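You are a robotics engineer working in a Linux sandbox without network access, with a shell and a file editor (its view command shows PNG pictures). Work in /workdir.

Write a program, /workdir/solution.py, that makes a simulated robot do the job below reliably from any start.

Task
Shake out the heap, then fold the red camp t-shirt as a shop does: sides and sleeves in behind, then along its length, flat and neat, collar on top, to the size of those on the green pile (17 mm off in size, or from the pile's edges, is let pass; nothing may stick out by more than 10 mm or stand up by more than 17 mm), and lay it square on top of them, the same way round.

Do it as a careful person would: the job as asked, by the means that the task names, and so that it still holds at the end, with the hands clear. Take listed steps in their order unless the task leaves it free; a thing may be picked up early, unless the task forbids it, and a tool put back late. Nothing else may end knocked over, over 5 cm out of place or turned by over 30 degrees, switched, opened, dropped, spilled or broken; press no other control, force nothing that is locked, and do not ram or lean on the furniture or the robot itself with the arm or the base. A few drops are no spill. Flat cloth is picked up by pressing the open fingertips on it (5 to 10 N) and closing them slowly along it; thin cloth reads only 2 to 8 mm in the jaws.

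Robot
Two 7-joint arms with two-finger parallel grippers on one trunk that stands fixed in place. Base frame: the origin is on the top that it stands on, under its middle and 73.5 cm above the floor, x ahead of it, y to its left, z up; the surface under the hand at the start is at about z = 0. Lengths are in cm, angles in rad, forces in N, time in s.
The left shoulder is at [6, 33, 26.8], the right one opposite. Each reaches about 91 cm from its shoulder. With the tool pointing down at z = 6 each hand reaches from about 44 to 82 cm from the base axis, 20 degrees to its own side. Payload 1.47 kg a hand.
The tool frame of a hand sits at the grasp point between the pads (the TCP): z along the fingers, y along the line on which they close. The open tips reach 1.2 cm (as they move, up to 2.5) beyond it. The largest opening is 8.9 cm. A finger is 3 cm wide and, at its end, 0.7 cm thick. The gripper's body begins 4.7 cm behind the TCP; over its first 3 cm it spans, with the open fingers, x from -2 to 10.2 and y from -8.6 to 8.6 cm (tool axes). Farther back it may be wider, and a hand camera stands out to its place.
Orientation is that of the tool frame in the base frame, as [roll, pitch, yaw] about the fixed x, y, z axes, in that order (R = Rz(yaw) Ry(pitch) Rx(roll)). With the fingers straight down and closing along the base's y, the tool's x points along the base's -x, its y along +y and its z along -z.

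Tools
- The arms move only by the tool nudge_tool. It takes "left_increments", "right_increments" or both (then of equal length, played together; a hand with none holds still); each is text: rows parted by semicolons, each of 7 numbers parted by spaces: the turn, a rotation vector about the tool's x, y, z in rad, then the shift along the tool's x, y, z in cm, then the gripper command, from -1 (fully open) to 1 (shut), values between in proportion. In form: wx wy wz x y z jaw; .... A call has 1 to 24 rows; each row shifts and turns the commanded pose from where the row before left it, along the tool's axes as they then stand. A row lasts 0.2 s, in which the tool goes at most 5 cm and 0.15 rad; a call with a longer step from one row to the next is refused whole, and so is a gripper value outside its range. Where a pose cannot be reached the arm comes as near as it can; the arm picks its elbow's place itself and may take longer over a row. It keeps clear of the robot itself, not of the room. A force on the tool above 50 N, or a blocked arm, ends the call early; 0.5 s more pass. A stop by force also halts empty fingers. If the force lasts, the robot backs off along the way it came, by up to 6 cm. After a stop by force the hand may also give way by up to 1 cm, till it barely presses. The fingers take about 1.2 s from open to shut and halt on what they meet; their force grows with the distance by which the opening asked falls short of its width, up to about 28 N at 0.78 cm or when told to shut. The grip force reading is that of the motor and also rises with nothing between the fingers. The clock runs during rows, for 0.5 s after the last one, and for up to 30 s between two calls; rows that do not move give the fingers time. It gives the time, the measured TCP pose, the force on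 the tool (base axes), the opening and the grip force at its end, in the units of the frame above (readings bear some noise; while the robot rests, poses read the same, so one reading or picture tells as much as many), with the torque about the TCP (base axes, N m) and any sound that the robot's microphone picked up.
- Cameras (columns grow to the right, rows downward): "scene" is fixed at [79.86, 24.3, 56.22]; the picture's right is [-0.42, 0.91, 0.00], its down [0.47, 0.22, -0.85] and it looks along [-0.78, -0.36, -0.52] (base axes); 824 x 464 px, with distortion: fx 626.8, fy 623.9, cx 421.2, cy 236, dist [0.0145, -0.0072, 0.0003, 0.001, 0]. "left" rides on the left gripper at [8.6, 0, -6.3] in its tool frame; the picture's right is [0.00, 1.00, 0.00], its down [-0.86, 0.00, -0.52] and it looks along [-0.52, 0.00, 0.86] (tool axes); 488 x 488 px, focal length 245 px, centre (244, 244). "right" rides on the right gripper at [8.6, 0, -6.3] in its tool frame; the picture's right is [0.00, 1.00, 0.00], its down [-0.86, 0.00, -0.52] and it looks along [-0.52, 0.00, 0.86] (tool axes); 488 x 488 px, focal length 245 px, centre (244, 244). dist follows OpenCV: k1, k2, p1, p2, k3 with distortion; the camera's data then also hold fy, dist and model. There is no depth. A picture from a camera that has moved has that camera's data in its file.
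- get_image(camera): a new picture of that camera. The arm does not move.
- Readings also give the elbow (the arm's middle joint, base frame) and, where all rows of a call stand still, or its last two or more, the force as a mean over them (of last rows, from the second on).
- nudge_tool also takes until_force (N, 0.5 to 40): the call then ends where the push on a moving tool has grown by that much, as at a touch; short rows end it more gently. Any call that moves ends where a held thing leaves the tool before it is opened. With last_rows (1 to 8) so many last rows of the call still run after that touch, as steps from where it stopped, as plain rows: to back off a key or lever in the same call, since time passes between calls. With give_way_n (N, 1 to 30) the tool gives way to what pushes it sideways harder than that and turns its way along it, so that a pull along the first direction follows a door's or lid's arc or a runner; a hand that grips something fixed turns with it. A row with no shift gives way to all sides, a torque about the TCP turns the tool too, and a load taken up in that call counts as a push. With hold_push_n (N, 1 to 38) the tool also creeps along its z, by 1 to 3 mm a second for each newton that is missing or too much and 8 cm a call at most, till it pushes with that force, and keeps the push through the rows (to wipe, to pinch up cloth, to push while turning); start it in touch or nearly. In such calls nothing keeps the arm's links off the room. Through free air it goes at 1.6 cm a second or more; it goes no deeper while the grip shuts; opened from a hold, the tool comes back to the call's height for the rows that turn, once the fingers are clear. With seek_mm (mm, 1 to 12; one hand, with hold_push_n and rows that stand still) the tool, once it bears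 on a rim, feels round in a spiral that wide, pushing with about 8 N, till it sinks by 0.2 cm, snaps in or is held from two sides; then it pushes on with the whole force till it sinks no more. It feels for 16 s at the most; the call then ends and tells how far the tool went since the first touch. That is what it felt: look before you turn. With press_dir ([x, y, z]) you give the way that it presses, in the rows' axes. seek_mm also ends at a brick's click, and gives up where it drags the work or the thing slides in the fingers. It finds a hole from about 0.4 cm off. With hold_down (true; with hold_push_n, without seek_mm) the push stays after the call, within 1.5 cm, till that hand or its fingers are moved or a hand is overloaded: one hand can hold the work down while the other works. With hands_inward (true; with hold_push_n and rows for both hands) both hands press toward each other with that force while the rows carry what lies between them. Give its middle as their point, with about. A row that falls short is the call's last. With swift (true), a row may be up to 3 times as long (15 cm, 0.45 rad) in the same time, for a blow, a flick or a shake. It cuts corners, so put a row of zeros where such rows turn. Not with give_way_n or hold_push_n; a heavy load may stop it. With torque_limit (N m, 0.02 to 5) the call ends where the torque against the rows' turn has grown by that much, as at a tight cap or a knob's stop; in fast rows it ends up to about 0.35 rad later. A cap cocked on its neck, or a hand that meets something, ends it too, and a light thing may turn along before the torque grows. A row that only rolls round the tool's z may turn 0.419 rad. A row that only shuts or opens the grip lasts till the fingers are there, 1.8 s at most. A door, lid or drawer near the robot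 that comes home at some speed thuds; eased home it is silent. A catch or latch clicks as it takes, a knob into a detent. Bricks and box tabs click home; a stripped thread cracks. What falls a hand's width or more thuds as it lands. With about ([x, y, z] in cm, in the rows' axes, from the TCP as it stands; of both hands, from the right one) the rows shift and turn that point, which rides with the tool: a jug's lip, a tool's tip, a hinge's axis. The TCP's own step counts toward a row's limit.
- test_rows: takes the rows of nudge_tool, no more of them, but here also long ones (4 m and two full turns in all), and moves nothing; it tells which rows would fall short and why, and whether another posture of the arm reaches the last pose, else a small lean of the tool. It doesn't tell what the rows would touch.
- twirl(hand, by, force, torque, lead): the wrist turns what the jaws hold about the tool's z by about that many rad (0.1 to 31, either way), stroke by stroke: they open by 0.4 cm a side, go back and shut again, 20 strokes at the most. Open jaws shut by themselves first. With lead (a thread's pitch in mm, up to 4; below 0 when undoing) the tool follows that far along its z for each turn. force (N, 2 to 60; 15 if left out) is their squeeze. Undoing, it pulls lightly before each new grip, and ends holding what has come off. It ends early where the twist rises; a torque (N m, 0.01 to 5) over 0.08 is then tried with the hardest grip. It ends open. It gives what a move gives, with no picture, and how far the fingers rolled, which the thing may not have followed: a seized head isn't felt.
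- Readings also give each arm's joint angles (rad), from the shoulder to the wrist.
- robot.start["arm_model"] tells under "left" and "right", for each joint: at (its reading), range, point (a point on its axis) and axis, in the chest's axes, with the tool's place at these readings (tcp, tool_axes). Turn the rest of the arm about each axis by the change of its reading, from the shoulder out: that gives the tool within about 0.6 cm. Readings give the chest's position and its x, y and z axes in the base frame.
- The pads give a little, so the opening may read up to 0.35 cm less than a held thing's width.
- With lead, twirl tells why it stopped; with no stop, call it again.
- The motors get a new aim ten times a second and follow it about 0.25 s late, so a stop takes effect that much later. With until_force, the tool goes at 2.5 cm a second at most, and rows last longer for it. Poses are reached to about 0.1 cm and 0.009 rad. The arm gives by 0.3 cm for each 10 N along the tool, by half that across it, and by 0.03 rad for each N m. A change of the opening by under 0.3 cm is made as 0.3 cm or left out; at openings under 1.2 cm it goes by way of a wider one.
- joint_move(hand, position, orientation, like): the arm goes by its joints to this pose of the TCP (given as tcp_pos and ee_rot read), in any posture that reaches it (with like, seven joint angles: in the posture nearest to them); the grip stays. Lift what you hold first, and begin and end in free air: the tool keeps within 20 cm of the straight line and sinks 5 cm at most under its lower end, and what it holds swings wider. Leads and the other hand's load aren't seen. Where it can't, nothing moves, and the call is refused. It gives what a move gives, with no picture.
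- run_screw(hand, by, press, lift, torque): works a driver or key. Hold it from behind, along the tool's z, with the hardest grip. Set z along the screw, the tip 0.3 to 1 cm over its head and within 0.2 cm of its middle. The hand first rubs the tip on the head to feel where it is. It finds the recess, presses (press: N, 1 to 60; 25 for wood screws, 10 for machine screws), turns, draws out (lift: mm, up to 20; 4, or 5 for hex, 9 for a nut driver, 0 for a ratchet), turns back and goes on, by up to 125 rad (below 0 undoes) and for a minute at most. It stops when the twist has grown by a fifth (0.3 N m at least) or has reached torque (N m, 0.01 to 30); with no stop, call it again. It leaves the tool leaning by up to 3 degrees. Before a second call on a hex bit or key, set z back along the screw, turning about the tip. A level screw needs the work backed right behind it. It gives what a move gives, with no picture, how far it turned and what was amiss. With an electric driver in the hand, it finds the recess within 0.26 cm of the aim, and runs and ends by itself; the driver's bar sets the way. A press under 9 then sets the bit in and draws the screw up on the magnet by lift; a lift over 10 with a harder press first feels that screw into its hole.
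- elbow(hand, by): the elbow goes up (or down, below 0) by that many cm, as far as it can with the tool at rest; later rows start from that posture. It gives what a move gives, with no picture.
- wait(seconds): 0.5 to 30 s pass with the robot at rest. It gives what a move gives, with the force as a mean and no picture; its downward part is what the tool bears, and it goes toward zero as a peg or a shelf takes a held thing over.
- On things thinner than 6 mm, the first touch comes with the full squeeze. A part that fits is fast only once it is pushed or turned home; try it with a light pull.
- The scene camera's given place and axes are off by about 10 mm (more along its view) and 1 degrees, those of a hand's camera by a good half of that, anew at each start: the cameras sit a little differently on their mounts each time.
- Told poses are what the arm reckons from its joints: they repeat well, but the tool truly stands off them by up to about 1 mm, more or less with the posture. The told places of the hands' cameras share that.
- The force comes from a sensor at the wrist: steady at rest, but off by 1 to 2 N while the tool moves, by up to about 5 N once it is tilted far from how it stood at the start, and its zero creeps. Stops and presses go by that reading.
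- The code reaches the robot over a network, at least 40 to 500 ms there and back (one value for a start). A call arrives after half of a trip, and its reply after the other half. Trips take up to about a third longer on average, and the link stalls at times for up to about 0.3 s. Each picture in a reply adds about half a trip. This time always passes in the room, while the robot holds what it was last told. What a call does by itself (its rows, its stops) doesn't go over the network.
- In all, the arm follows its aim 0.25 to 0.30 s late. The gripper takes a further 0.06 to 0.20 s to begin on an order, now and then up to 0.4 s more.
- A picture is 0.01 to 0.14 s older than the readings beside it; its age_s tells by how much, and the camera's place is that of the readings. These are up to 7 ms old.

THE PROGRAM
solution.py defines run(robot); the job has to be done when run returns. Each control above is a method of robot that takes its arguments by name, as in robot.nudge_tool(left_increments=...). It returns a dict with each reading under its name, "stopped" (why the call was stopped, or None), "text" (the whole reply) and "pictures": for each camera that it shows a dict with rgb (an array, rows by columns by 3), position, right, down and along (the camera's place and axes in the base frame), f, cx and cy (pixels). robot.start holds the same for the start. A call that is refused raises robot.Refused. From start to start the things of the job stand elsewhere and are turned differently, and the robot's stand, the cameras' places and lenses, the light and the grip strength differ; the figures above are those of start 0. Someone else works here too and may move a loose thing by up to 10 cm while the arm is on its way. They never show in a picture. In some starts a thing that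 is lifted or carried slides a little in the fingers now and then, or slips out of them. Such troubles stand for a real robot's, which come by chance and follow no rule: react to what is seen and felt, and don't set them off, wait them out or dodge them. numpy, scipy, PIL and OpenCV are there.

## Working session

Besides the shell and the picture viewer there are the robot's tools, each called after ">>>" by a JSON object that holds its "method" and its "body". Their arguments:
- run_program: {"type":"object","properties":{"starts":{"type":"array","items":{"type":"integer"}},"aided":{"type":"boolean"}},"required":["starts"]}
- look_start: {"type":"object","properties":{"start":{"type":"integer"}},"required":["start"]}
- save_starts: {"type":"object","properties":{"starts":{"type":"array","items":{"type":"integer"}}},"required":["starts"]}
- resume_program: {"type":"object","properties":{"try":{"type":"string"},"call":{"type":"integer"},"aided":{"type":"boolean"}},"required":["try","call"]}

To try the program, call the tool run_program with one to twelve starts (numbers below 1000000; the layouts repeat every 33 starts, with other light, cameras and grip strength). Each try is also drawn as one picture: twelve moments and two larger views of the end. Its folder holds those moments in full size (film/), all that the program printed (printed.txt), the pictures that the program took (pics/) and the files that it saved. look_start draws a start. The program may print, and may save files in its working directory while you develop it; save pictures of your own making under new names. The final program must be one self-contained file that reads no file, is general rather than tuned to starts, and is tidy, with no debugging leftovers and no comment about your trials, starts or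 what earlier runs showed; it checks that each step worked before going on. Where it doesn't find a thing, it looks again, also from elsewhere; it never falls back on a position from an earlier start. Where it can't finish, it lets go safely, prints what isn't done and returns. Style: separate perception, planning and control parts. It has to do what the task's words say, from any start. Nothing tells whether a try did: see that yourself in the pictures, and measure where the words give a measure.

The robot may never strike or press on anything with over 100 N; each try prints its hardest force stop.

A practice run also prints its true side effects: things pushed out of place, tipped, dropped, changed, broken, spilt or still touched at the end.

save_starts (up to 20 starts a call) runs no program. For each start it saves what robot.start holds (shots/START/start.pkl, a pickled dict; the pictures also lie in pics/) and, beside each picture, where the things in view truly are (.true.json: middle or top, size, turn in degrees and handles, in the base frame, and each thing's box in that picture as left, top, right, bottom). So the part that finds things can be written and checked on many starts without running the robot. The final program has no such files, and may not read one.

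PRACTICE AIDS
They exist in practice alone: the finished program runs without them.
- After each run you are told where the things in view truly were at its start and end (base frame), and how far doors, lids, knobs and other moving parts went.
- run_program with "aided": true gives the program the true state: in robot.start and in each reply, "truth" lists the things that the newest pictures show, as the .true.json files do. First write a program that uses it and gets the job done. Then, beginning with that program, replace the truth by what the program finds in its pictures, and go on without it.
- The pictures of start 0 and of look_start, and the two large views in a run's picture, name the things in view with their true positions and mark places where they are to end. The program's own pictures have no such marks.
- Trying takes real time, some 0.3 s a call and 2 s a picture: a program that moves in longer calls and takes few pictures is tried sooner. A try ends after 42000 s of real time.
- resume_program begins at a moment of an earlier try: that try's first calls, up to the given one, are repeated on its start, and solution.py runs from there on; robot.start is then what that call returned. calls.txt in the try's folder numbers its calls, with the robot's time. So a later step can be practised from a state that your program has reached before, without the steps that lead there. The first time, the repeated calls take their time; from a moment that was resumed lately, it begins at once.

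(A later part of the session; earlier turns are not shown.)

>>> {"method": "run_program", "body": {"starts": [62,34,39,47,45,51,58,36,38,40,37,43], "aided": true}}

```text
start 62: the program ran to its end; ended at 436 s after 225 calls; force stops 0; side effects: none; picture: runs/032_start62/film.png
truly, at the start (base frame, cm): red camp t-shirt middle [50.3, 5.6, 2.9], its own corners (two of the hem, then the upper outer ends) [[44.6, 7.2, 0.1], [51.0, 8.1, 0.1], [57.6, 10.5, 0.2], [44.2, 1.1, 0.1]], the middle of its top edge [56.1, 6.2, 1.7], 20% lying open; folded green t-shirt middle [52.7, 46.8, 4.0], turned 78.0 degrees; folded green t-shirt middle [52.9, 46.8, 1.9], turned 75.0 degrees; shirt board middle [52.9, 46.5, 0.5], turned 77.0 degrees
truly, at the end (base frame, cm): red camp t-shirt middle [55.0, 47.5, 6.2], its own corners (two of the hem, then the upper outer ends) [[52.0, 45.7, 5.2], [45.3, 50.3, 5.3], [54.7, 45.4, 6.9], [57.0, 44.8, 7.2]], the middle of its top edge [42.4, 50.4, 5.2], 31% lying open; folded green t-shirt middle [52.7, 46.8, 4.0], turned 78.0 degrees; shirt board middle [52.9, 46.5, 0.5], turned 77.0 degrees

start 34: the program ran to its end; ended at 338 s after 160 calls; force stops 0; side effects: none; picture: runs/032_start34/film.png
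truly, at the start (base frame, cm): red camp t-shirt middle [49.4, -4.7, 2.9], its own corners (two of the hem, then the upper outer ends) [[43.9, -2.6, 0.1], [50.2, -2.2, 0.1], [57.0, -0.2, 0.2], [43.0, -8.7, 0.1]], the middle of its top edge [55.3, -4.4, 1.7], 20% lying open; folded green t-shirt middle [51.8, 41.4, 4.0], turned 102.0 degrees; folded green t-shirt middle [51.9, 40.5, 1.9], turned 99.0 degrees; shirt board middle [52.2, 41.2, 0.5], turned 100.0 degrees
truly, at the end (base frame, cm): red camp t-shirt middle [39.3, -3.0, 0.5], its own corners (two of the hem, then the upper outer ends) [[16.1, -16.7, 0.4], [18.3, 13.1, 0.2], [49.1, 13.4, 0.1], [47.7, -18.3, 0.1]], the middle of its top edge [59.4, -3.9, 0.2], 92% lying open; folded green t-shirt middle [51.8, 41.4, 4.0], turned 102.0 degrees; folded green t-shirt middle [51.9, 40.5, 1.9], turned 99.0 degrees; shirt board middle [52.2, 41.2, 0.5], turned 100.0 degrees

start 39: the program ran to its end; ended at 359 s after 158 calls; force stops 0; side effects: none; picture: runs/032_start39/film.png
truly, at the start (base frame, cm): red camp t-shirt middle [53.3, -2.2, 2.9], its own corners (two of the hem, then the upper outer ends) [[47.8, -0.4, 0.1], [54.1, 0.2, 0.1], [60.8, 2.4, 0.2], [47.1, -6.5, 0.1]], the middle of its top edge [59.2, -1.8, 1.7], 20% lying open; folded green t-shirt middle [50.2, 41.6, 4.0], turned 104.0 degrees; folded green t-shirt middle [50.3, 40.6, 1.9], turned 101.0 degrees; shirt board middle [50.5, 41.3, 0.5], turned 102.0 degrees
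truly, at the end (base frame, cm): red camp t-shirt middle [39.0, -1.4, 0.4], its own corners (two of the hem, then the upper outer ends) [[17.5, -17.6, 0.2], [16.6, 12.5, 0.6], [48.0, 14.7, 0.1], [48.4, -18.2, 0.1]], the middle of its top edge [59.0, -0.6, 0.2], 94% lying open; folded green t-shirt middle [50.2, 41.6, 4.0], turned 104.0 degrees; folded green t-shirt middle [50.3, 40.6, 1.9], turned 101.0 degrees; shirt board middle [50.5, 41.3, 0.5], turned 102.0 degrees

start 47: the program ran to its end; ended at 171 s after 67 calls; force stops 0; side effects: none; picture: runs/032_start47/film.png
truly, at the start (base frame, cm): red camp t-shirt middle [37.1, 2.9, 2.9], its own corners (two of the hem, then the upper outer ends) [[31.3, 3.6, 0.1], [37.4, 5.5, 0.1], [43.5, 9.0, 0.1], [31.9, -2.5, 0.1]], the middle of its top edge [42.8, 4.5, 1.7], 21% lying open; folded green t-shirt middle [24.9, 25.0, 4.0], turned 148.0 degrees; folded green t-shirt middle [25.6, 24.4, 1.9], turned 145.0 degrees; shirt board middle [25.3, 25.1, 0.5], turned 147.0 degrees
truly, at the end (base frame, cm): red camp t-shirt middle [28.1, -20.4, 1.0], its own corners (two of the hem, then the upper outer ends) [[46.3, -21.6, 0.7], [27.0, 0.8, 0.2], [22.3, 1.0, 0.1], [20.6, -45.9, 0.8]], the middle of its top edge [31.8, -23.6, 0.2], 47% lying open; folded green t-shirt middle [24.9, 25.0, 4.0], turned 148.0 degrees; folded green t-shirt middle [25.6, 24.4, 1.9], turned 145.0 degrees; shirt board middle [25.3, 25.1, 0.5], turned 147.0 degrees

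start 45: the program ran to its end; ended at 140 s after 66 calls; force stops 0; side effects: camp tee is still touched; picture: runs/032_start45/film.png
truly, at the start (base frame, cm): red camp t-shirt middle [30.2, -16.5, 2.9], its own corners (two of the hem, then the upper outer ends) [[25.1, -13.6, 0.1], [31.4, -14.2, 0.1], [38.4, -13.4, 0.2], [23.2, -19.4, 0.1]], the middle of its top edge [36.0, -17.3, 1.7], 21% lying open; folded green t-shirt middle [31.6, 12.1, 4.0], turned 112.0 degrees; folded green t-shirt middle [31.9, 11.8, 1.9], turned 110.0 degrees; shirt board middle [32.0, 11.9, 0.5], turned 111.0 degrees
truly, at the end (base frame, cm): red camp t-shirt middle [15.6, -36.8, 1.1], its own corners (two of the hem, then the upper outer ends) [[34.3, -31.7, 1.0], [12.7, -10.7, 0.5], [18.9, -29.0, 0.1], [10.9, -50.5, 4.3]], the middle of its top edge [9.1, -50.9, 2.2], 40% lying open; folded green t-shirt middle [31.6, 12.1, 4.0], turned 112.0 degrees

start 51: the program ran to its end; ended at 253 s after 115 calls; force stops 0; side effects: none; picture: runs/032_start51/film.png
truly, at the start (base frame, cm): red camp t-shirt middle [22.6, -14.3, 2.9], its own corners (two of the hem, then the upper outer ends) [[19.0, -9.7, 0.1], [24.6, -12.7, 0.1], [31.4, -14.6, 0.2], [15.0, -14.4, 0.1]], the middle of its top edge [27.7, -17.3, 1.7], 21% lying open; folded green t-shirt middle [29.4, 25.9, 4.0], turned 105.0 degrees; folded green t-shirt middle [29.5, 25.0, 1.9], turned 102.0 degrees; shirt board middle [29.8, 25.7, 0.5], turned 104.0 degrees
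truly, at the end (base frame, cm): red camp t-shirt middle [27.2, -9.4, 0.3], its own corners (two of the hem, then the upper outer ends) [[10.5, 13.1, 1.0], [2.4, -16.4, 1.6], [31.5, -34.8, 0.7], [45.0, 8.6, 1.1]], the middle of its top edge [45.0, -16.6, 0.7], 97% lying open; folded green t-shirt middle [29.4, 25.9, 4.0], turned 105.0 degrees; folded green t-shirt middle [29.5, 25.0, 1.9], turned 102.0 degrees; shirt board middle [29.8, 25.7, 0.5], turned 104.0 degrees

start 58: the program ran to its end; ended at 237 s after 108 calls; force stops 0; side effects: none; picture: runs/032_start58/film.png
truly, at the start (base frame, cm): red camp t-shirt middle [27.2, -12.3, 2.9], its own corners (two of the hem, then the upper outer ends) [[23.3, -8.0, 0.1], [29.1, -10.6, 0.1], [36.0, -12.0, 0.2], [19.7, -12.9, 0.1]], the middle of its top edge [32.5, -14.9, 1.7], 20% lying open; folded green t-shirt middle [28.3, 20.3, 4.0], turned 77.0 degrees; folded green t-shirt middle [28.5, 20.2, 1.9], turned 74.0 degrees; shirt board middle [28.5, 20.0, 0.5], turned 76.0 degrees
truly, at the end (base frame, cm): red camp t-shirt middle [38.6, -12.3, 0.2], its own corners (two of the hem, then the upper outer ends) [[17.4, 4.8, 0.3], [18.1, -23.4, 1.0], [44.9, -32.6, 0.1], [52.2, 9.5, 1.2]], the middle of its top edge [53.8, -15.0, -4.7], 89% lying open; folded green t-shirt middle [28.3, 20.3, 4.0], turned 77.0 degrees; folded green t-shirt middle [28.5, 20.2, 1.9], turned 74.0 degrees; shirt board middle [28.5, 20.0, 0.5], turned 76.0 degrees

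start 36: the program ran to its end; ended at 310 s after 172 calls; force stops 0; side effects: none; picture: runs/032_start36/film.png
truly, at the start (base frame, cm): red camp t-shirt middle [34.3, -10.0, 2.9], its own corners (two of the hem, then the upper outer ends) [[29.0, -7.4, 0.1], [35.4, -7.6, 0.1], [42.3, -6.3, 0.2], [27.5, -13.4, 0.1]], the middle of its top edge [40.2, -10.4, 1.7], 20% lying open; folded green t-shirt middle [40.4, 24.5, 4.0], turned 116.0 degrees; folded green t-shirt middle [40.7, 24.6, 1.9], turned 113.0 degrees; shirt board middle [40.8, 24.4, 0.5], turned 115.0 degrees
truly, at the end (base frame, cm): red camp t-shirt middle [45.0, -12.1, 0.5], its own corners (two of the hem, then the upper outer ends) [[22.7, -27.7, 0.2], [22.1, 3.4, 0.6], [51.7, 4.8, 0.1], [57.1, -27.5, 0.1]], the middle of its top edge [64.4, -11.5, -0.4], 90% lying open; folded green t-shirt middle [40.4, 24.5, 4.0], turned 116.0 degrees; folded green t-shirt middle [40.7, 24.6, 1.9], turned 113.0 degrees; shirt board middle [40.8, 24.4, 0.5], turned 115.0 degrees

start 38: the program ran to its end; ended at 415 s after 175 calls; force stops 0; side effects: none; picture: runs/032_start38/film.png
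truly, at the start (base frame, cm): red camp t-shirt middle [35.7, 8.0, 2.9], its own corners (two of the hem, then the upper outer ends) [[30.0, 9.5, 0.1], [36.3, 10.5, 0.1], [42.9, 13.1, 0.2], [29.7, 3.4, 0.1]], the middle of its top edge [41.5, 8.7, 1.7], 20% lying open; folded green t-shirt middle [42.4, 38.3, 4.0], turned 104.0 degrees; folded green t-shirt middle [42.5, 37.4, 1.9], turned 102.0 degrees; shirt board middle [42.7, 38.0, 0.5], turned 103.0 degrees
truly, at the end (base frame, cm): red camp t-shirt middle [39.4, -1.3, 0.5], its own corners (two of the hem, then the upper outer ends) [[17.5, -17.5, 0.7], [16.9, 12.3, 0.8], [47.6, 14.8, 0.1], [47.9, -17.6, 0.1]], the middle of its top edge [59.4, -0.9, 0.2], 91% lying open; folded green t-shirt middle [42.4, 38.3, 4.0], turned 104.0 degrees; folded green t-shirt middle [42.5, 37.4, 1.9], turned 102.0 degrees; shirt board middle [42.7, 38.0, 0.5], turned 103.0 degrees

start 40: the program ran to its end; ended at 143 s after 67 calls; force stops 0; side effects: none; picture: runs/032_start40/film.png
truly, at the start (base frame, cm): red camp t-shirt middle [36.0, -8.2, 2.9], its own corners (two of the hem, then the upper outer ends) [[31.4, -4.5, 0.1], [37.6, -6.2, 0.1], [44.6, -6.5, 0.2], [28.6, -10.0, 0.1]], the middle of its top edge [41.6, -9.9, 1.7], 20% lying open; folded green t-shirt middle [45.2, 35.2, 4.0], turned 108.0 degrees; folded green t-shirt middle [45.4, 34.6, 1.9], turned 105.0 degrees; shirt board middle [45.6, 35.0, 0.5], turned 107.0 degrees
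truly, at the end (base frame, cm): red camp t-shirt middle [32.2, -14.3, 1.3], its own corners (two of the hem, then the upper outer ends) [[33.3, 1.8, 0.2], [38.8, 6.6, 0.8], [31.3, -21.2, 0.1], [25.3, -25.6, 0.1]], the middle of its top edge [37.8, -26.9, 0.2], 35% lying open; folded green t-shirt middle [45.2, 35.2, 4.0], turned 108.0 degrees; folded green t-shirt middle [45.4, 34.6, 1.9], turned 105.0 degrees; shirt board middle [45.6, 35.0, 0.5], turned 107.0 degrees

start 37: the program ran to its end; ended at 262 s after 105 calls; force stops 0; side effects: none; picture: runs/032_start37/film.png
truly, at the start (base frame, cm): red camp t-shirt middle [22.4, -2.3, 2.9], its own corners (two of the hem, then the upper outer ends) [[22.7, 3.5, 0.1], [25.0, -2.4, 0.1], [28.9, -8.3, 0.2], [16.6, 2.5, 0.1]], the middle of its top edge [24.4, -7.9, 1.7], 21% lying open; folded green t-shirt middle [53.6, 28.0, 4.0], turned 67.0 degrees; folded green t-shirt middle [53.6, 27.6, 1.9], turned 64.0 degrees; shirt board middle [53.7, 27.6, 0.5], turned 66.0 degrees
truly, at the end (base frame, cm): red camp t-shirt middle [19.5, -5.7, 0.6], its own corners (two of the hem, then the upper outer ends) [[2.3, 14.9, 0.9], [27.3, -0.3, 0.5], [18.5, -25.1, 2.5], [29.9, 14.3, 0.5]], the middle of its top edge [34.7, -11.6, 0.2], 60% lying open; folded green t-shirt middle [53.6, 28.0, 4.0], turned 67.0 degrees; folded green t-shirt middle [53.6, 27.6, 1.9], turned 64.0 degrees; shirt board middle [53.7, 27.6, 0.5], turned 66.0 degrees

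start 43: the program ran to its end; ended at 337 s after 145 calls; force stops 0; side effects: none; picture: runs/032_start43/film.png
truly, at the start (base frame, cm): red camp t-shirt middle [50.4, -9.4, 2.9], its own corners (two of the hem, then the upper outer ends) [[44.9, -7.3, 0.1], [51.3, -6.9, 0.1], [58.0, -5.0, 0.2], [44.0, -13.3, 0.1]], the middle of its top edge [56.3, -9.2, 1.7], 21% lying open; folded green t-shirt middle [50.9, 24.0, 4.0], turned 67.0 degrees; folded green t-shirt middle [51.0, 23.1, 1.9], turned 64.0 degrees; shirt board middle [51.0, 23.6, 0.5], turned 66.0 degrees
truly, at the end (base frame, cm): red camp t-shirt middle [41.7, -18.8, 0.5], its own corners (two of the hem, then the upper outer ends) [[21.7, -35.8, 1.2], [18.1, -6.6, 0.6], [48.2, -1.3, 0.1], [52.4, -34.5, 0.1]], the middle of its top edge [61.5, -16.7, 0.2], 90% lying open; folded green t-shirt middle [50.9, 24.0, 4.0], turned 67.0 degrees; folded green t-shirt middle [51.0, 23.1, 1.9], turned 64.0 degrees; shirt board middle [51.0, 23.6, 0.5], turned 66.0 degrees
```

```bash
cd /workdir; for d in runs/032_*; do echo "== $d $(grep -o 'real=[0-9]*' $d/log.txt | tail -1)"; grep '##' $d/log.txt | cut -c1-150; done
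```

```text
== runs/032_start34 real=3785
## laid out: 1.00 of the outline is in place, sleeves 0.64, length 1.023
## laid out: 1.00 of the outline is in place, sleeves 0.54, length 1.033
## laid out: 0.96 of the outline is in place, sleeves 0.54, length 0.999
## laid out: 0.97 of the outline is in place, sleeves 0.60, length 0.997
## Starting again: the shirt does not lie flat
## CAP
== runs/032_start36 real=3552
## laid out: 0.96 of the outline is in place, sleeves 0.46, length 1.032
## laid out: 1.00 of the outline is in place, sleeves 0.71, length 1.035
## laid out: 0.90 of the outline is in place, sleeves 0.76, length 0.962
## laid out: 1.00 of the outline is in place, sleeves 0.73, length 1.029
## laid out: 0.99 of the outline is in place, sleeves 0.50, length 1.024
## Starting again: the shirt does not lie flat
## CAP
== runs/032_start37 real=3651
## Starting again: stopped in row 9 (right hand): the held thing left the tool; the commanded pose is now the measured one
## Starting again: the shirt would come to lie on its back
## CAP
== runs/032_start38 real=4223
## laid out: 0.95 of the outline is in place, sleeves 0.27, length 1.035
## laid out: 0.97 of the outline is in place, sleeves 0.65, length 1.000
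## laid out: 0.91 of the outline is in place, sleeves 0.73, length 0.984
## laid out: 1.00 of the outline is in place, sleeves 0.58, length 1.006
## laid out: 0.98 of the outline is in place, sleeves 0.60, length 1.001
## Starting again: the shirt does not lie flat
## CAP
== runs/032_start39 real=3799
## laid out: 1.00 of the outline is in place, sleeves 0.53, length 1.028
## laid out: 1.00 of the outline is in place, sleeves 0.61, length 1.008
## laid out: 1.00 of the outline is in place, sleeves 0.62, length 1.022
## laid out: 0.99 of the outline is in place, sleeves 0.65, length 0.997
## Starting again: the shirt does not lie flat
## CAP
== runs/032_start40 real=2318
## Starting again: the shirt has not come open
## CAP
== runs/032_start43 real=3574
## laid out: 1.00 of the outline is in place, sleeves 0.24, length 1.039
## laid out: 1.00 of the outline is in place, sleeves 0.64, length 1.019
## laid out: 1.00 of the outline is in place, sleeves 0.46, length 1.009
## laid out: 1.00 of the outline is in place, sleeves 0.48, length 1.000
## Starting again: the shirt does not lie flat
## CAP
== runs/032_start45 real=2447
## Starting again: the shirt has not come open
## CAP
== runs/032_start47 real=2302
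## Starting again: the shirt would come to lie on its back
## CAP
== runs/032_start51 real=3677
## Starting again: the shirt lies on its back
## CAP
== runs/032_start58 real=3411
## Starting again: the shirt lies on its back
## CAP
== runs/032_start62 real=4518
## laid out: 1.00 of the outline is in place, sleeves 0.77, length 1.033
## laid out: 1.00 of the outline is in place, sleeves 1.00, length 1.022
## the first side: 0.7 cm off
## the width: 1.1 cm off
## the width: 1.2 cm off
## the size: 2.6 cm off
## an edge: 0.2 cm off
## the size: 3.6 cm off
## an edge: 1.7 cm off
## the place on the pile: 3.0 cm off
## the size: 5.9 cm off
## an edge: 3.2 cm off
## the place on the pile: 22.5 cm off
## The red shirt lies folded on the green pile.
```

```bash
cd /workdir; python3 dev/sv.py 5 032_34:80:200 032_39:80:200 032_38:80:200 032_43:70:200 032_36:80:200
```

```text
(no output)
```

View /workdir/dev/m.png

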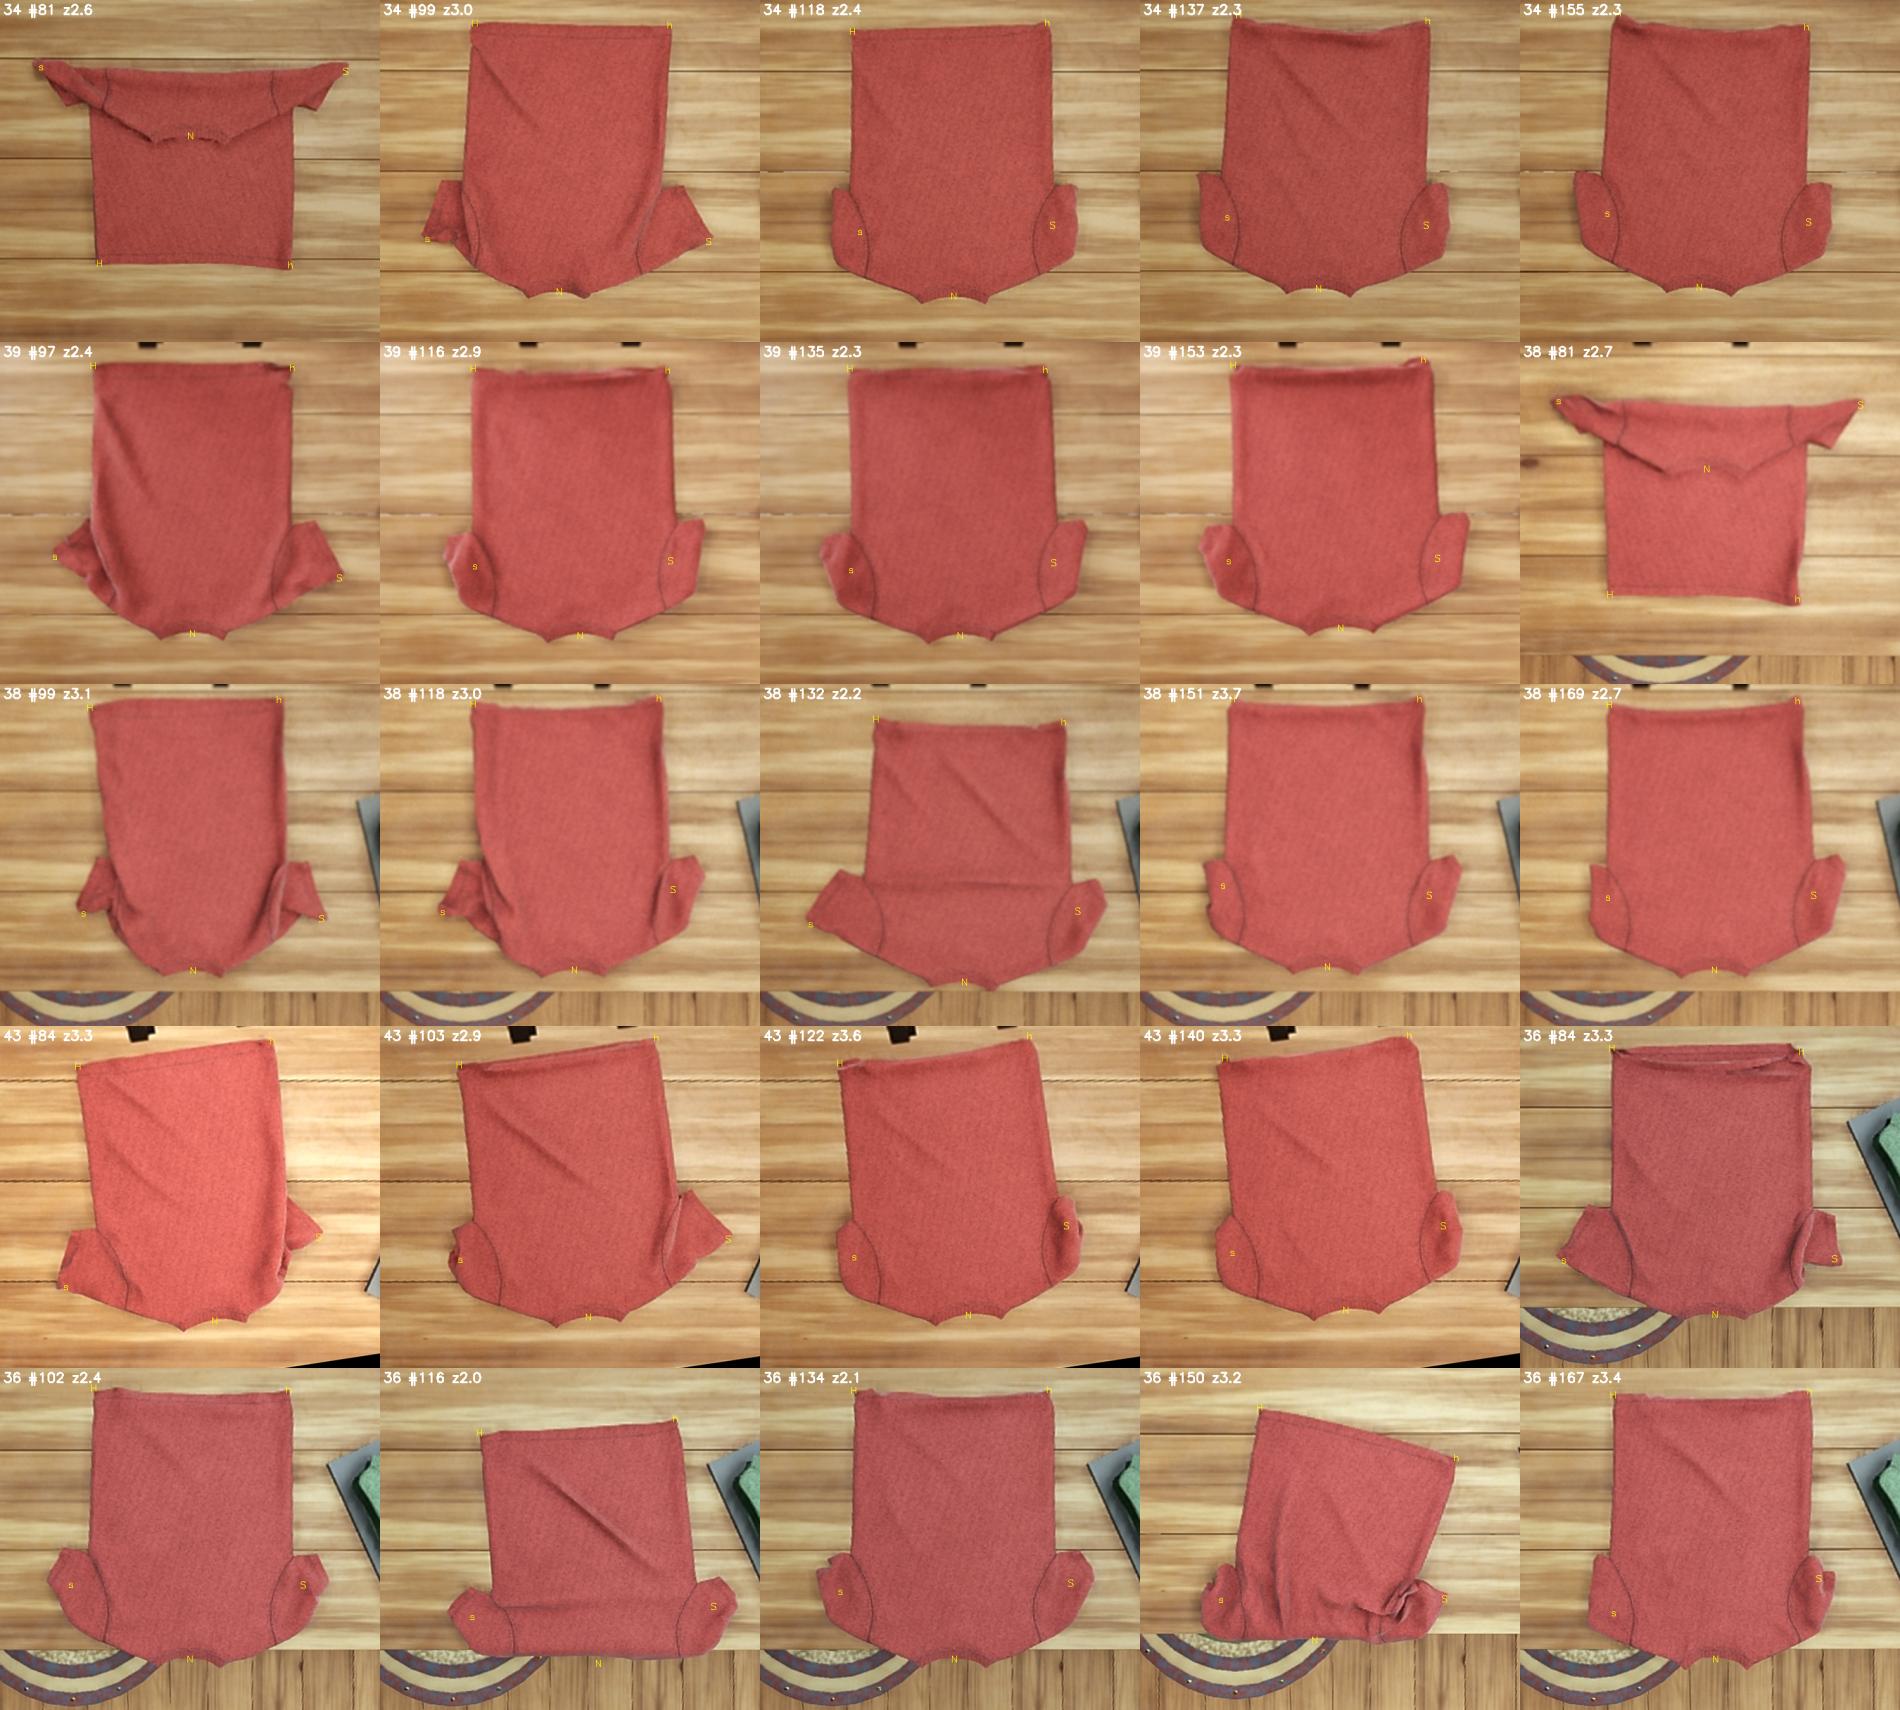

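```bash
cd /workdir; python3 dev/sv.py 4 032_62:90:300; python3 dev/geo.py 032_start62; grep -v ' test ' runs/032_start62/log.txt | grep 'fold_length\|stack\|pat' | cut -c1-215 | head -40
```

```text
032_start62
    strip#139 z3.4 L42.5 w[17.1 17.4 17.6 18. ] neck[ 0.5 21.2]
    packet#158 z3.7 18.0x20.1
    packet#174 z9.9 22.1x21.9 off[0.4 0.5] 1deg edges R-1.3 L2.8 collar0.4 fold0.7
    packet#214 z8.4 24.2x21.4 off[1.5 0.9] 80deg edges R-1.1 L2.6 collar-0.2 fold0.8
[147] fold_length/carry t=313.9 real=3589 | l [41.2,4.8,18.8] F[-0.1,0.0,-0.1] g0.36 e56 j0.0,2.3 | r [41.0,-9.1,19.1] F[0.4,0.8,0.9] g0.21 e57 j0.1,2.2 
[148] fold_length/carry t=317.1 real=3633 | l [20.7,5.2,4.2] F[0.6,-0.3,1.7] g0.39 e56 j0.4,3.0 | r [20.6,-8.8,4.3] F[0.2,1.3,1.2] g0.21 e56 j0.5,2.8 
[151] fold_length/release t=319.8 real=3669 | l [15.6,5.3,7.2] F[0.1,-0.2,0.0] g2.0 e56 j0.4,2.9 | r [15.6,-8.7,7.3] F[0.4,0.8,0.8] g2.0 e55 j0.5,2.8 
[164] stack/carry t=348.1 real=3782 | l [35.4,6.6,28.8] F[0.5,-0.6,0.8] g0.52 e55 j0.3,0.4 | r [36.4,-7.1,28.8] F[0.2,0.9,0.7] g0.36 e55 j0.4,0.2 
[166] stack/carry t=353.3 real=3844 | l [63.8,51.1,25.0] F[0.2,-0.3,1.3] g0.52 e46 j-0.3,-0.7 | r [59.4,36.8,23.5] F[0.7,1.2,0.9] g0.31 e36 j0.3,0.8 
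[167] stack/carry t=356.8 real=3899 | l [47.5,55.0,9.0] F[1.5,-0.3,4.7] g0.52 e52 j-0.3,-1.1 | r [43.9,40.9,8.4] F[0.7,0.9,1.5] g0.31 e34 j0.0,1.2 
[170] stack/release t=359.7 real=3935 | l [48.5,59.8,13.7] F[0.5,-0.2,1.4] g2.0 e51 j-0.3,-1.1 | r [42.8,36.1,13.4] F[0.7,0.5,1.7] g2.0 e43 j0.1,1.1 
[176] attempt/pat t=368.8 real=3945 | l [49.5,40.7,10.0] F[-0.3,0.1,0.2] g2.99 e55 j-0.0,-0.4 | r [27.0,-47.0,30.5] F[-0.3,0.8,1.1] g2.0 e51 j0.0,-0.0 
[177] attempt/pat t=370.9 real=3968 | l [49.5,40.7,8.0] F[-0.7,0.2,2.6] g2.99 e55 j-0.0,-0.4 | r [27.0,-47.0,30.5] F[-0.2,1.0,1.1] g2.0 e51 j0.0,-0.0 STOP stopped in row 6 (left hand): the force on the tool changed 
[178] attempt/pat t=372.0 real=3979 | l [49.4,40.8,12.5] F[-0.4,0.3,-0.8] g2.99 e56 j-0.0,-0.4 | r [27.0,-47.0,30.5] F[-0.2,0.9,1.1] g2.0 e51 j0.0,-0.0 
[179] attempt/pat t=373.5 real=3985 | l [51.0,47.0,10.1] F[-0.2,0.2,0.0] g2.99 e55 j-0.1,-0.6 | r [27.0,-47.0,30.5] F[-0.3,0.9,1.0] g2.0 e51 j0.0,-0.0 
[180] attempt/pat t=375.5 real=4008 | l [51.0,47.0,8.4] F[-0.9,-0.1,3.3] g2.99 e54 j-0.1,-0.5 | r [27.0,-47.0,30.5] F[-0.1,1.0,1.0] g2.0 e51 j0.0,-0.0 STOP stopped in row 6 (left hand): the force on the tool changed
[181] attempt/pat t=376.6 real=4020 | l [50.7,46.9,12.5] F[-0.2,0.4,-0.5] g2.99 e55 j-0.1,-0.5 | r [27.0,-47.0,30.5] F[-0.2,0.9,0.9] g2.0 e51 j0.0,-0.0 
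[182] attempt/pat t=378.1 real=4026 | l [52.4,53.1,10.0] F[-0.3,0.1,0.1] g2.99 e53 j-0.1,-0.7 | r [27.0,-47.0,30.5] F[-0.1,0.8,0.9] g2.0 e51 j0.0,-0.0 
[183] attempt/pat t=380.0 real=4050 | l [52.5,53.1,8.8] F[-1.2,0.1,3.1] g2.99 e53 j-0.1,-0.7 | r [27.0,-47.0,30.5] F[-0.2,0.9,1.0] g2.0 e51 j0.0,-0.0 STOP stopped in row 6 (left hand): the force on the tool changed 
[184] attempt/pat t=381.1 real=4065 | l [52.1,53.0,12.4] F[-0.2,0.5,-0.4] g2.99 e54 j-0.1,-0.7 | r [27.0,-47.0,30.5] F[-0.2,0.8,1.0] g2.0 e51 j0.0,-0.0 
[185] attempt/pat t=382.4 real=4070 | l [47.1,54.3,10.1] F[-0.4,0.4,-0.3] g2.99 e55 j-0.1,-0.7 | r [27.0,-47.0,30.5] F[-0.2,1.0,1.1] g2.0 e51 j0.0,-0.0 
[186] attempt/pat t=384.3 real=4095 | l [47.3,54.2,8.5] F[-0.9,0.7,3.2] g2.99 e55 j-0.1,-0.7 | r [27.0,-47.0,30.5] F[-0.3,1.0,1.1] g2.0 e51 j0.0,-0.0 STOP stopped in row 6 (left hand): the force on the tool changed 
[187] attempt/pat t=385.4 real=4109 | l [47.1,54.2,12.4] F[-0.1,0.2,-0.3] g2.99 e55 j-0.1,-0.7 | r [27.0,-47.0,30.5] F[-0.3,1.0,1.1] g2.0 e51 j0.0,-0.0 
[188] attempt/pat t=386.9 real=4114 | l [45.7,48.0,10.0] F[-0.1,0.3,-0.3] g2.99 e56 j-0.1,-0.6 | r [27.0,-47.0,30.5] F[-0.3,1.0,1.1] g2.0 e51 j0.0,-0.0 
[189] attempt/pat t=389.2 real=4143 | l [45.8,48.1,7.9] F[-0.4,0.3,2.0] g2.99 e55 j-0.1,-0.6 | r [27.0,-47.0,30.5] F[-0.3,1.0,1.0] g2.0 e51 j0.0,-0.0 STOP stopped in row 6 (left hand): the force on the tool changed 
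[190] attempt/pat t=390.3 real=4154 | l [45.6,48.1,12.5] F[-0.1,0.1,-0.3] g2.99 e56 j-0.1,-0.6 | r [27.0,-47.0,30.5] F[-0.3,1.1,1.1] g2.0 e51 j0.0,-0.0 
[191] attempt/pat t=391.9 real=4158 | l [44.3,42.0,10.0] F[-0.3,0.3,-0.1] g2.99 e56 j-0.0,-0.5 | r [27.0,-47.0,30.5] F[-0.3,1.0,1.1] g2.0 e51 j0.0,-0.0 
[192] attempt/pat t=394.1 real=4180 | l [44.4,42.0,7.9] F[-0.4,-0.3,2.8] g2.99 e56 j-0.0,-0.5 | r [27.0,-47.0,30.5] F[-0.3,1.0,1.1] g2.0 e51 j0.0,-0.0 STOP stopped in row 6 (left hand): the force on the tool changed
[193] attempt/pat t=395.2 real=4190 | l [44.3,41.9,12.5] F[-0.3,0.1,-0.2] g2.99 e56 j-0.0,-0.5 | r [27.0,-47.0,30.5] F[-0.3,1.1,1.1] g2.0 e51 j0.0,-0.0 
[194] attempt/pat t=397.1 real=4196 | l [54.9,39.5,10.0] F[-0.2,0.2,-0.3] g2.99 e54 j0.0,-0.4 | r [27.0,-47.0,30.5] F[-0.4,1.0,1.3] g2.0 e51 j0.0,-0.0 
[195] attempt/pat t=399.1 real=4225 | l [54.9,39.6,8.3] F[0.1,0.5,2.4] g2.99 e54 j0.0,-0.4 | r [27.0,-47.0,30.5] F[-0.4,1.0,1.2] g2.0 e51 j0.0,-0.0 STOP stopped in row 6 (left hand): the force on the tool changed by
[196] attempt/pat t=400.2 real=4239 | l [54.8,39.5,12.4] F[-0.1,0.2,-0.4] g2.99 e54 j0.0,-0.4 | r [27.0,-47.0,30.5] F[-0.4,1.0,1.2] g2.0 e51 j0.0,-0.0 
[197] attempt/pat t=401.9 real=4246 | l [56.3,45.7,10.0] F[0.0,0.4,0.0] g2.99 e53 j-0.0,-0.5 | r [27.0,-47.0,30.5] F[-0.4,1.0,1.2] g2.0 e51 j0.0,-0.0 
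[198] attempt/pat t=403.8 real=4275 | l [56.4,45.7,8.8] F[-0.8,0.7,4.0] g2.99 e52 j-0.0,-0.5 | r [27.0,-47.0,30.5] F[-0.2,1.0,1.2] g2.0 e51 j0.0,-0.0 STOP stopped in row 6 (left hand): the force on the tool changed 
[199] attempt/pat t=404.9 real=4290 | l [56.1,45.6,12.4] F[-0.3,0.4,-0.2] g2.99 e54 j-0.0,-0.5 | r [27.0,-47.0,30.5] F[-0.3,1.0,1.1] g2.0 e51 j0.0,-0.0 
[200] attempt/pat t=406.5 real=4297 | l [57.7,51.9,10.1] F[-0.1,0.3,-0.4] g2.99 e52 j-0.1,-0.6 | r [27.0,-47.0,30.5] F[-0.3,1.0,1.1] g2.0 e51 j0.0,-0.0 
[201] attempt/pat t=408.5 real=4325 | l [57.8,51.8,8.6] F[-1.4,0.0,3.4] g2.99 e51 j-0.1,-0.6 | r [27.0,-47.0,30.5] F[-0.3,1.1,1.1] g2.0 e51 j0.0,-0.0 STOP stopped in row 6 (left hand): the force on the tool changed 
[202] attempt/pat t=409.6 real=4339 | l [57.5,51.8,12.5] F[-0.2,0.2,-0.3] g2.99 e52 j-0.1,-0.6 | r [27.0,-47.0,30.5] F[-0.3,1.0,1.1] g2.0 e51 j0.0,-0.0 
[203] attempt/pat t=411.0 real=4344 | l [63.0,50.6,9.9] F[-0.1,0.5,-0.5] g2.99 e49 j-0.0,-0.5 | r [27.0,-47.0,30.5] F[-0.3,1.0,1.2] g2.0 e51 j0.0,-0.0 
[204] attempt/pat t=413.1 real=4371 | l [63.3,50.6,8.4] F[-0.4,0.2,2.5] g2.99 e48 j-0.0,-0.5 | r [27.0,-47.0,30.5] F[-0.4,1.0,1.2] g2.0 e51 j0.0,-0.0 STOP stopped in row 6 (left hand): the force on the tool changed 
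[205] attempt/pat t=414.2 real=4385 | l [62.8,50.5,12.4] F[-0.2,0.5,-0.7] g2.99 e49 j-0.0,-0.6 | r [27.0,-47.0,30.5] F[-0.4,1.0,1.2] g2.0 e51 j0.0,-0.0 
[206] attempt/pat t=415.9 real=4394 | l [61.7,44.4,10.0] F[0.1,0.3,-0.2] g2.99 e51 j-0.0,-0.4 | r [27.0,-47.0,30.5] F[-0.3,1.0,1.2] g2.0 e51 j0.0,-0.0 
[207] attempt/pat t=417.9 real=4427 | l [61.8,44.5,8.3] F[-0.5,0.3,3.0] g2.99 e50 j-0.0,-0.4 | r [27.0,-47.0,30.5] F[-0.4,0.9,1.3] g2.0 e51 j0.0,-0.0 STOP stopped in row 6 (left hand): the force on the tool changed 
[208] attempt/pat t=419.0 real=4446 | l [61.5,44.4,12.5] F[0.1,0.4,-0.1] g2.99 e51 j-0.0,-0.4 | r [27.0,-47.0,30.5] F[-0.6,0.9,1.4] g2.0 e51 j0.0,-0.0 
```

View /workdir/dev/m.png

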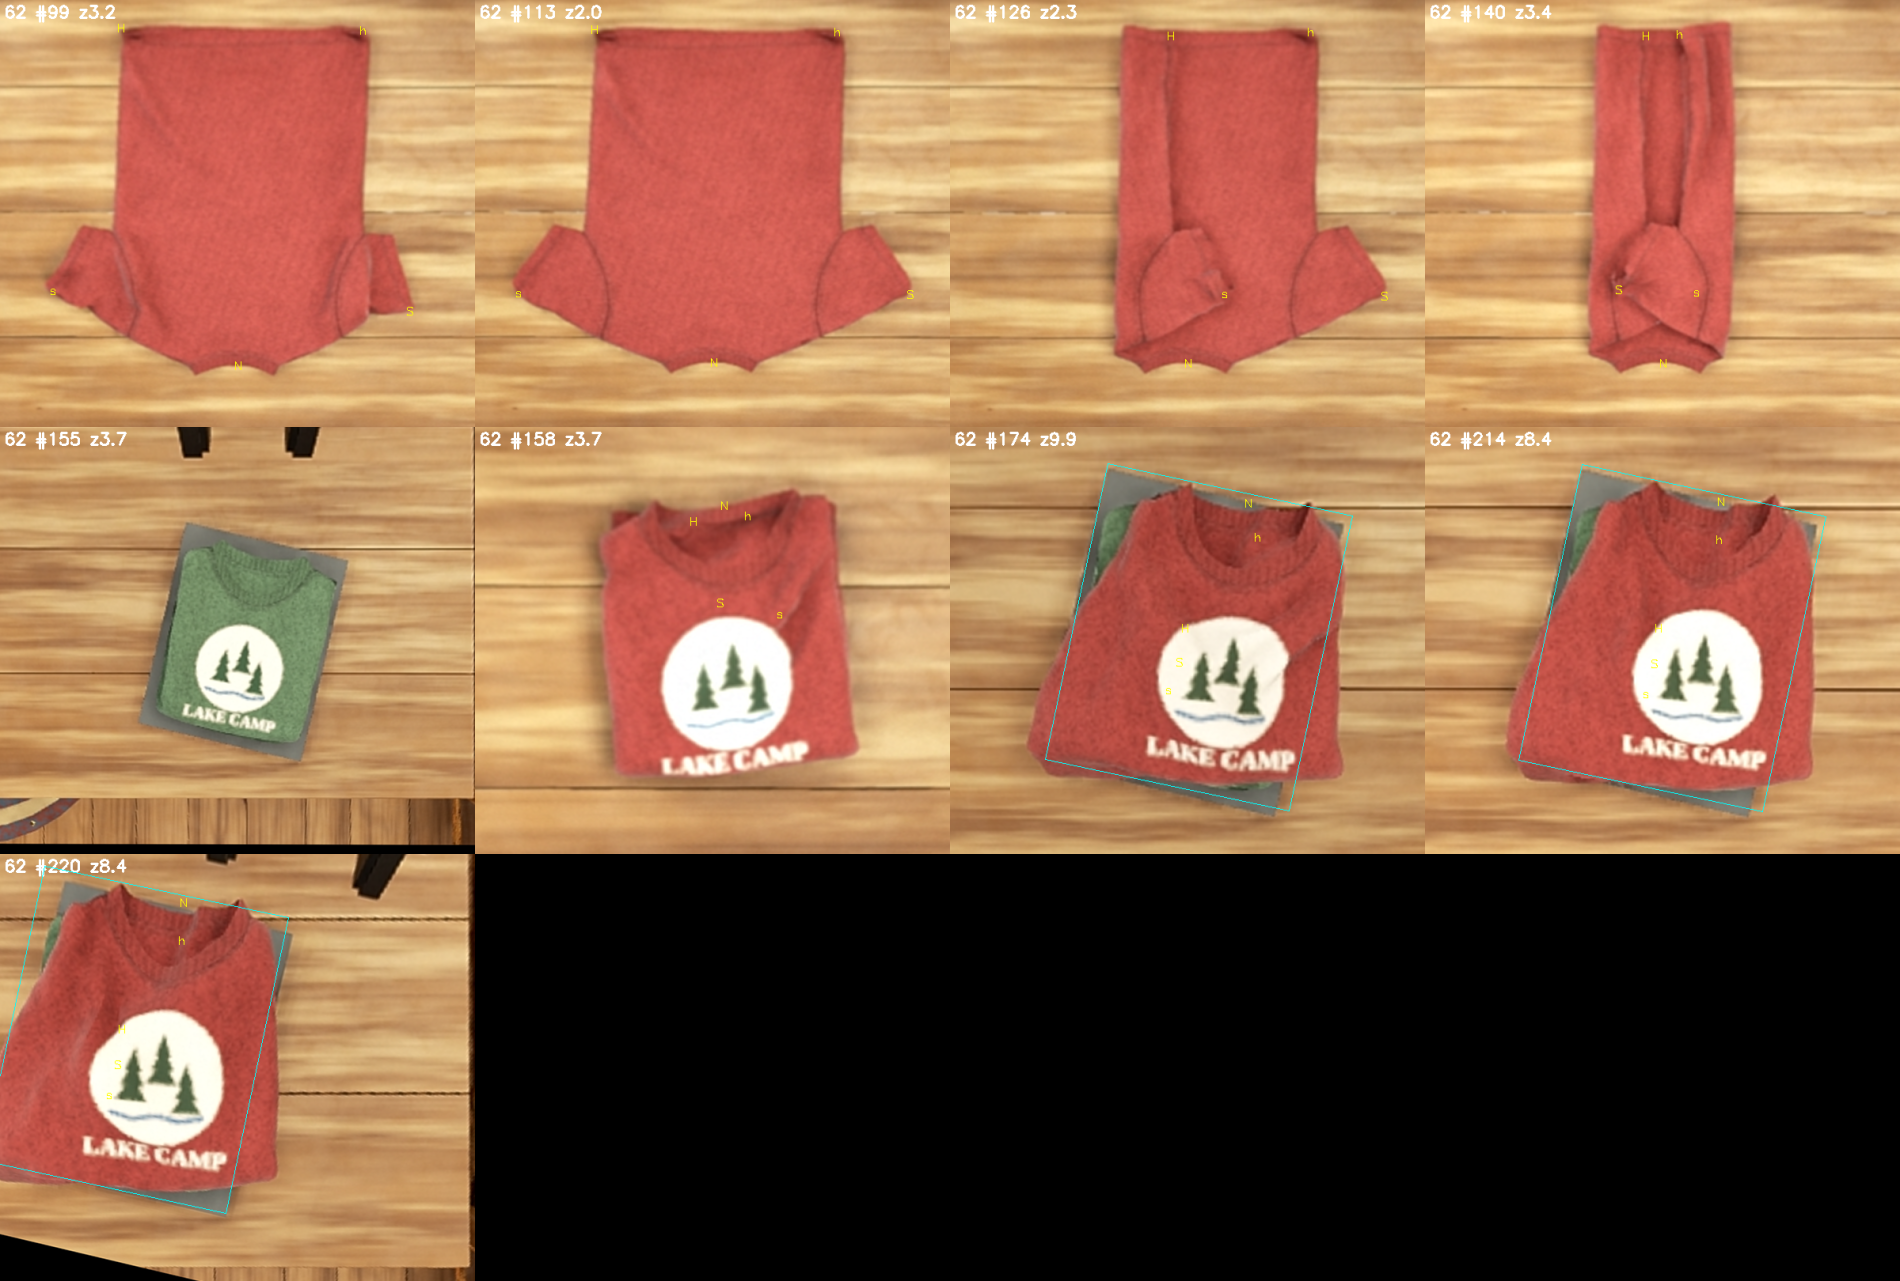

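```bash
cd /workdir; grep ' look ' runs/032_start62/log.txt | sed -n '/\[139\]/,/\[174\]/p' | cut -c1-200; grep -v ' test ' runs/032_start62/log.txt | sed -n '/\[141\]/,/\[164\]/p' | grep 'take\|carry\|release' | cut -c1-190; grep ' look ' runs/031_start35/log.txt | sed -n '/\[127\]/,/\[152\]/p' | cut -c1-200 | sed -n '1p;$p'; python3 dev/sv.py 6 032_40:23:200 032_45:23:200 032_47:23:200 032_51:23:200 032_58:23:200 032_37:23:200
```

```text
[139] look right seek/look [[[18.8, -4.3, 1.7], [18.6, 0.0, 1.3], [50.9, -7.7, 1.8], [51.2, 2.2, 0.8]], [60.2, -2.1, 0.2], 0.51, 3.4]
[140] look right seek/look [[[18.8, -4.3, 1.7], [18.6, 0.0, 1.3], [50.9, -7.7, 1.8], [51.2, 2.2, 0.8]], [60.2, -2.1, 0.2], 0.51, 3.4]
[155] look left seek/look [[[20.4, -3.5, 1.4], [20.0, 0.6, 1.2], [26.6, -1.5, 0.5], [27.4, 3.1, 2.1]], [19.2, -1.2, 2.1], 0.26, 3.7]
[158] look right seek/look [[[20.4, -3.5, 1.4], [20.0, 0.6, 1.2], [26.6, -1.5, 0.5], [27.4, 3.1, 2.1]], [19.2, -1.2, 2.1], 0.26, 3.7]
[174] look left seek/look [[[52.1, 45.7, 5.2], [45.2, 51.2, 6.0], [54.7, 45.3, 7.0], [56.8, 44.5, 8.7]], [42.6, 50.5, 5.2], 0.3, 9.9]
[145] take/take t=307.1 real=3491 | l [58.7,4.5,3.7] F[0.0,0.3,0.0] g4.52 e47 j-0.0,2.0 | r [58.4,-9.4,3.7] F[0.1,0.7,1.3] g4.52 e48 j-0.0,2.0 
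[146] take/take t=309.8 real=3531 | l [56.7,4.4,3.0] F[1.2,0.2,5.4] g0.39 e47 j-0.0,2.1 | r [56.3,-9.3,3.0] F[0.6,0.1,3.6] g0.21 e49 j-0.0,2.0 
[147] fold_length/carry t=313.9 real=3589 | l [41.2,4.8,18.8] F[-0.1,0.0,-0.1] g0.36 e56 j0.0,2.3 | r [41.0,-9.1,19.1] F[0.4,0.8,0.9] g0.21 e57 j0.1,2.2 
[148] fold_length/carry t=317.1 real=3633 | l [20.7,5.2,4.2] F[0.6,-0.3,1.7] g0.39 e56 j0.4,3.0 | r [20.6,-8.8,4.3] F[0.2,1.3,1.2] g0.21 e56 j0.5,2.8 
[151] fold_length/release t=319.8 real=3669 | l [15.6,5.3,7.2] F[0.1,-0.2,0.0] g2.0 e56 j0.4,2.9 | r [15.6,-8.7,7.3] F[0.4,0.8,0.8] g2.0 e55 j0.5,2.8 
[162] take/take t=342.4 real=3701 | l [21.8,7.5,4.2] F[0.6,-0.5,1.4] g4.32 e57 j0.5,-0.1 | r [23.3,-10.5,4.2] F[0.3,0.5,1.3] g4.32 e56 j0.6,-0.3 
[163] take/take t=345.1 real=3739 | l [22.0,5.4,3.8] F[0.6,0.4,3.3] g0.52 e56 j0.5,-0.1 | r [23.0,-8.3,3.6] F[0.4,0.8,2.1] g0.36 e56 j0.7,-0.3 
[164] stack/carry t=348.1 real=3782 | l [35.4,6.6,28.8] F[0.5,-0.6,0.8] g0.52 e55 j0.3,0.4 | r [36.4,-7.1,28.8] F[0.2,0.9,0.7] g0.36 e55 j0.4,0.2 
[127] look right seek/look [[[12.4, -0.7, 1.7], [12.2, 4.0, 1.6], [45.0, -1.4, 2.3], [44.4, 6.0, 1.1]], [54.1, 1.1, -0.2], 0.52, 2.6]
[152] look right seek/look [[[21.5, -0.8, 0.7], [20.8, 4.0, 0.7], [20.9, -1.9, 0.7], [22.5, 5.6, 1.9]], [13.5, 0.3, 0.2], 0.29, 3.3]
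```

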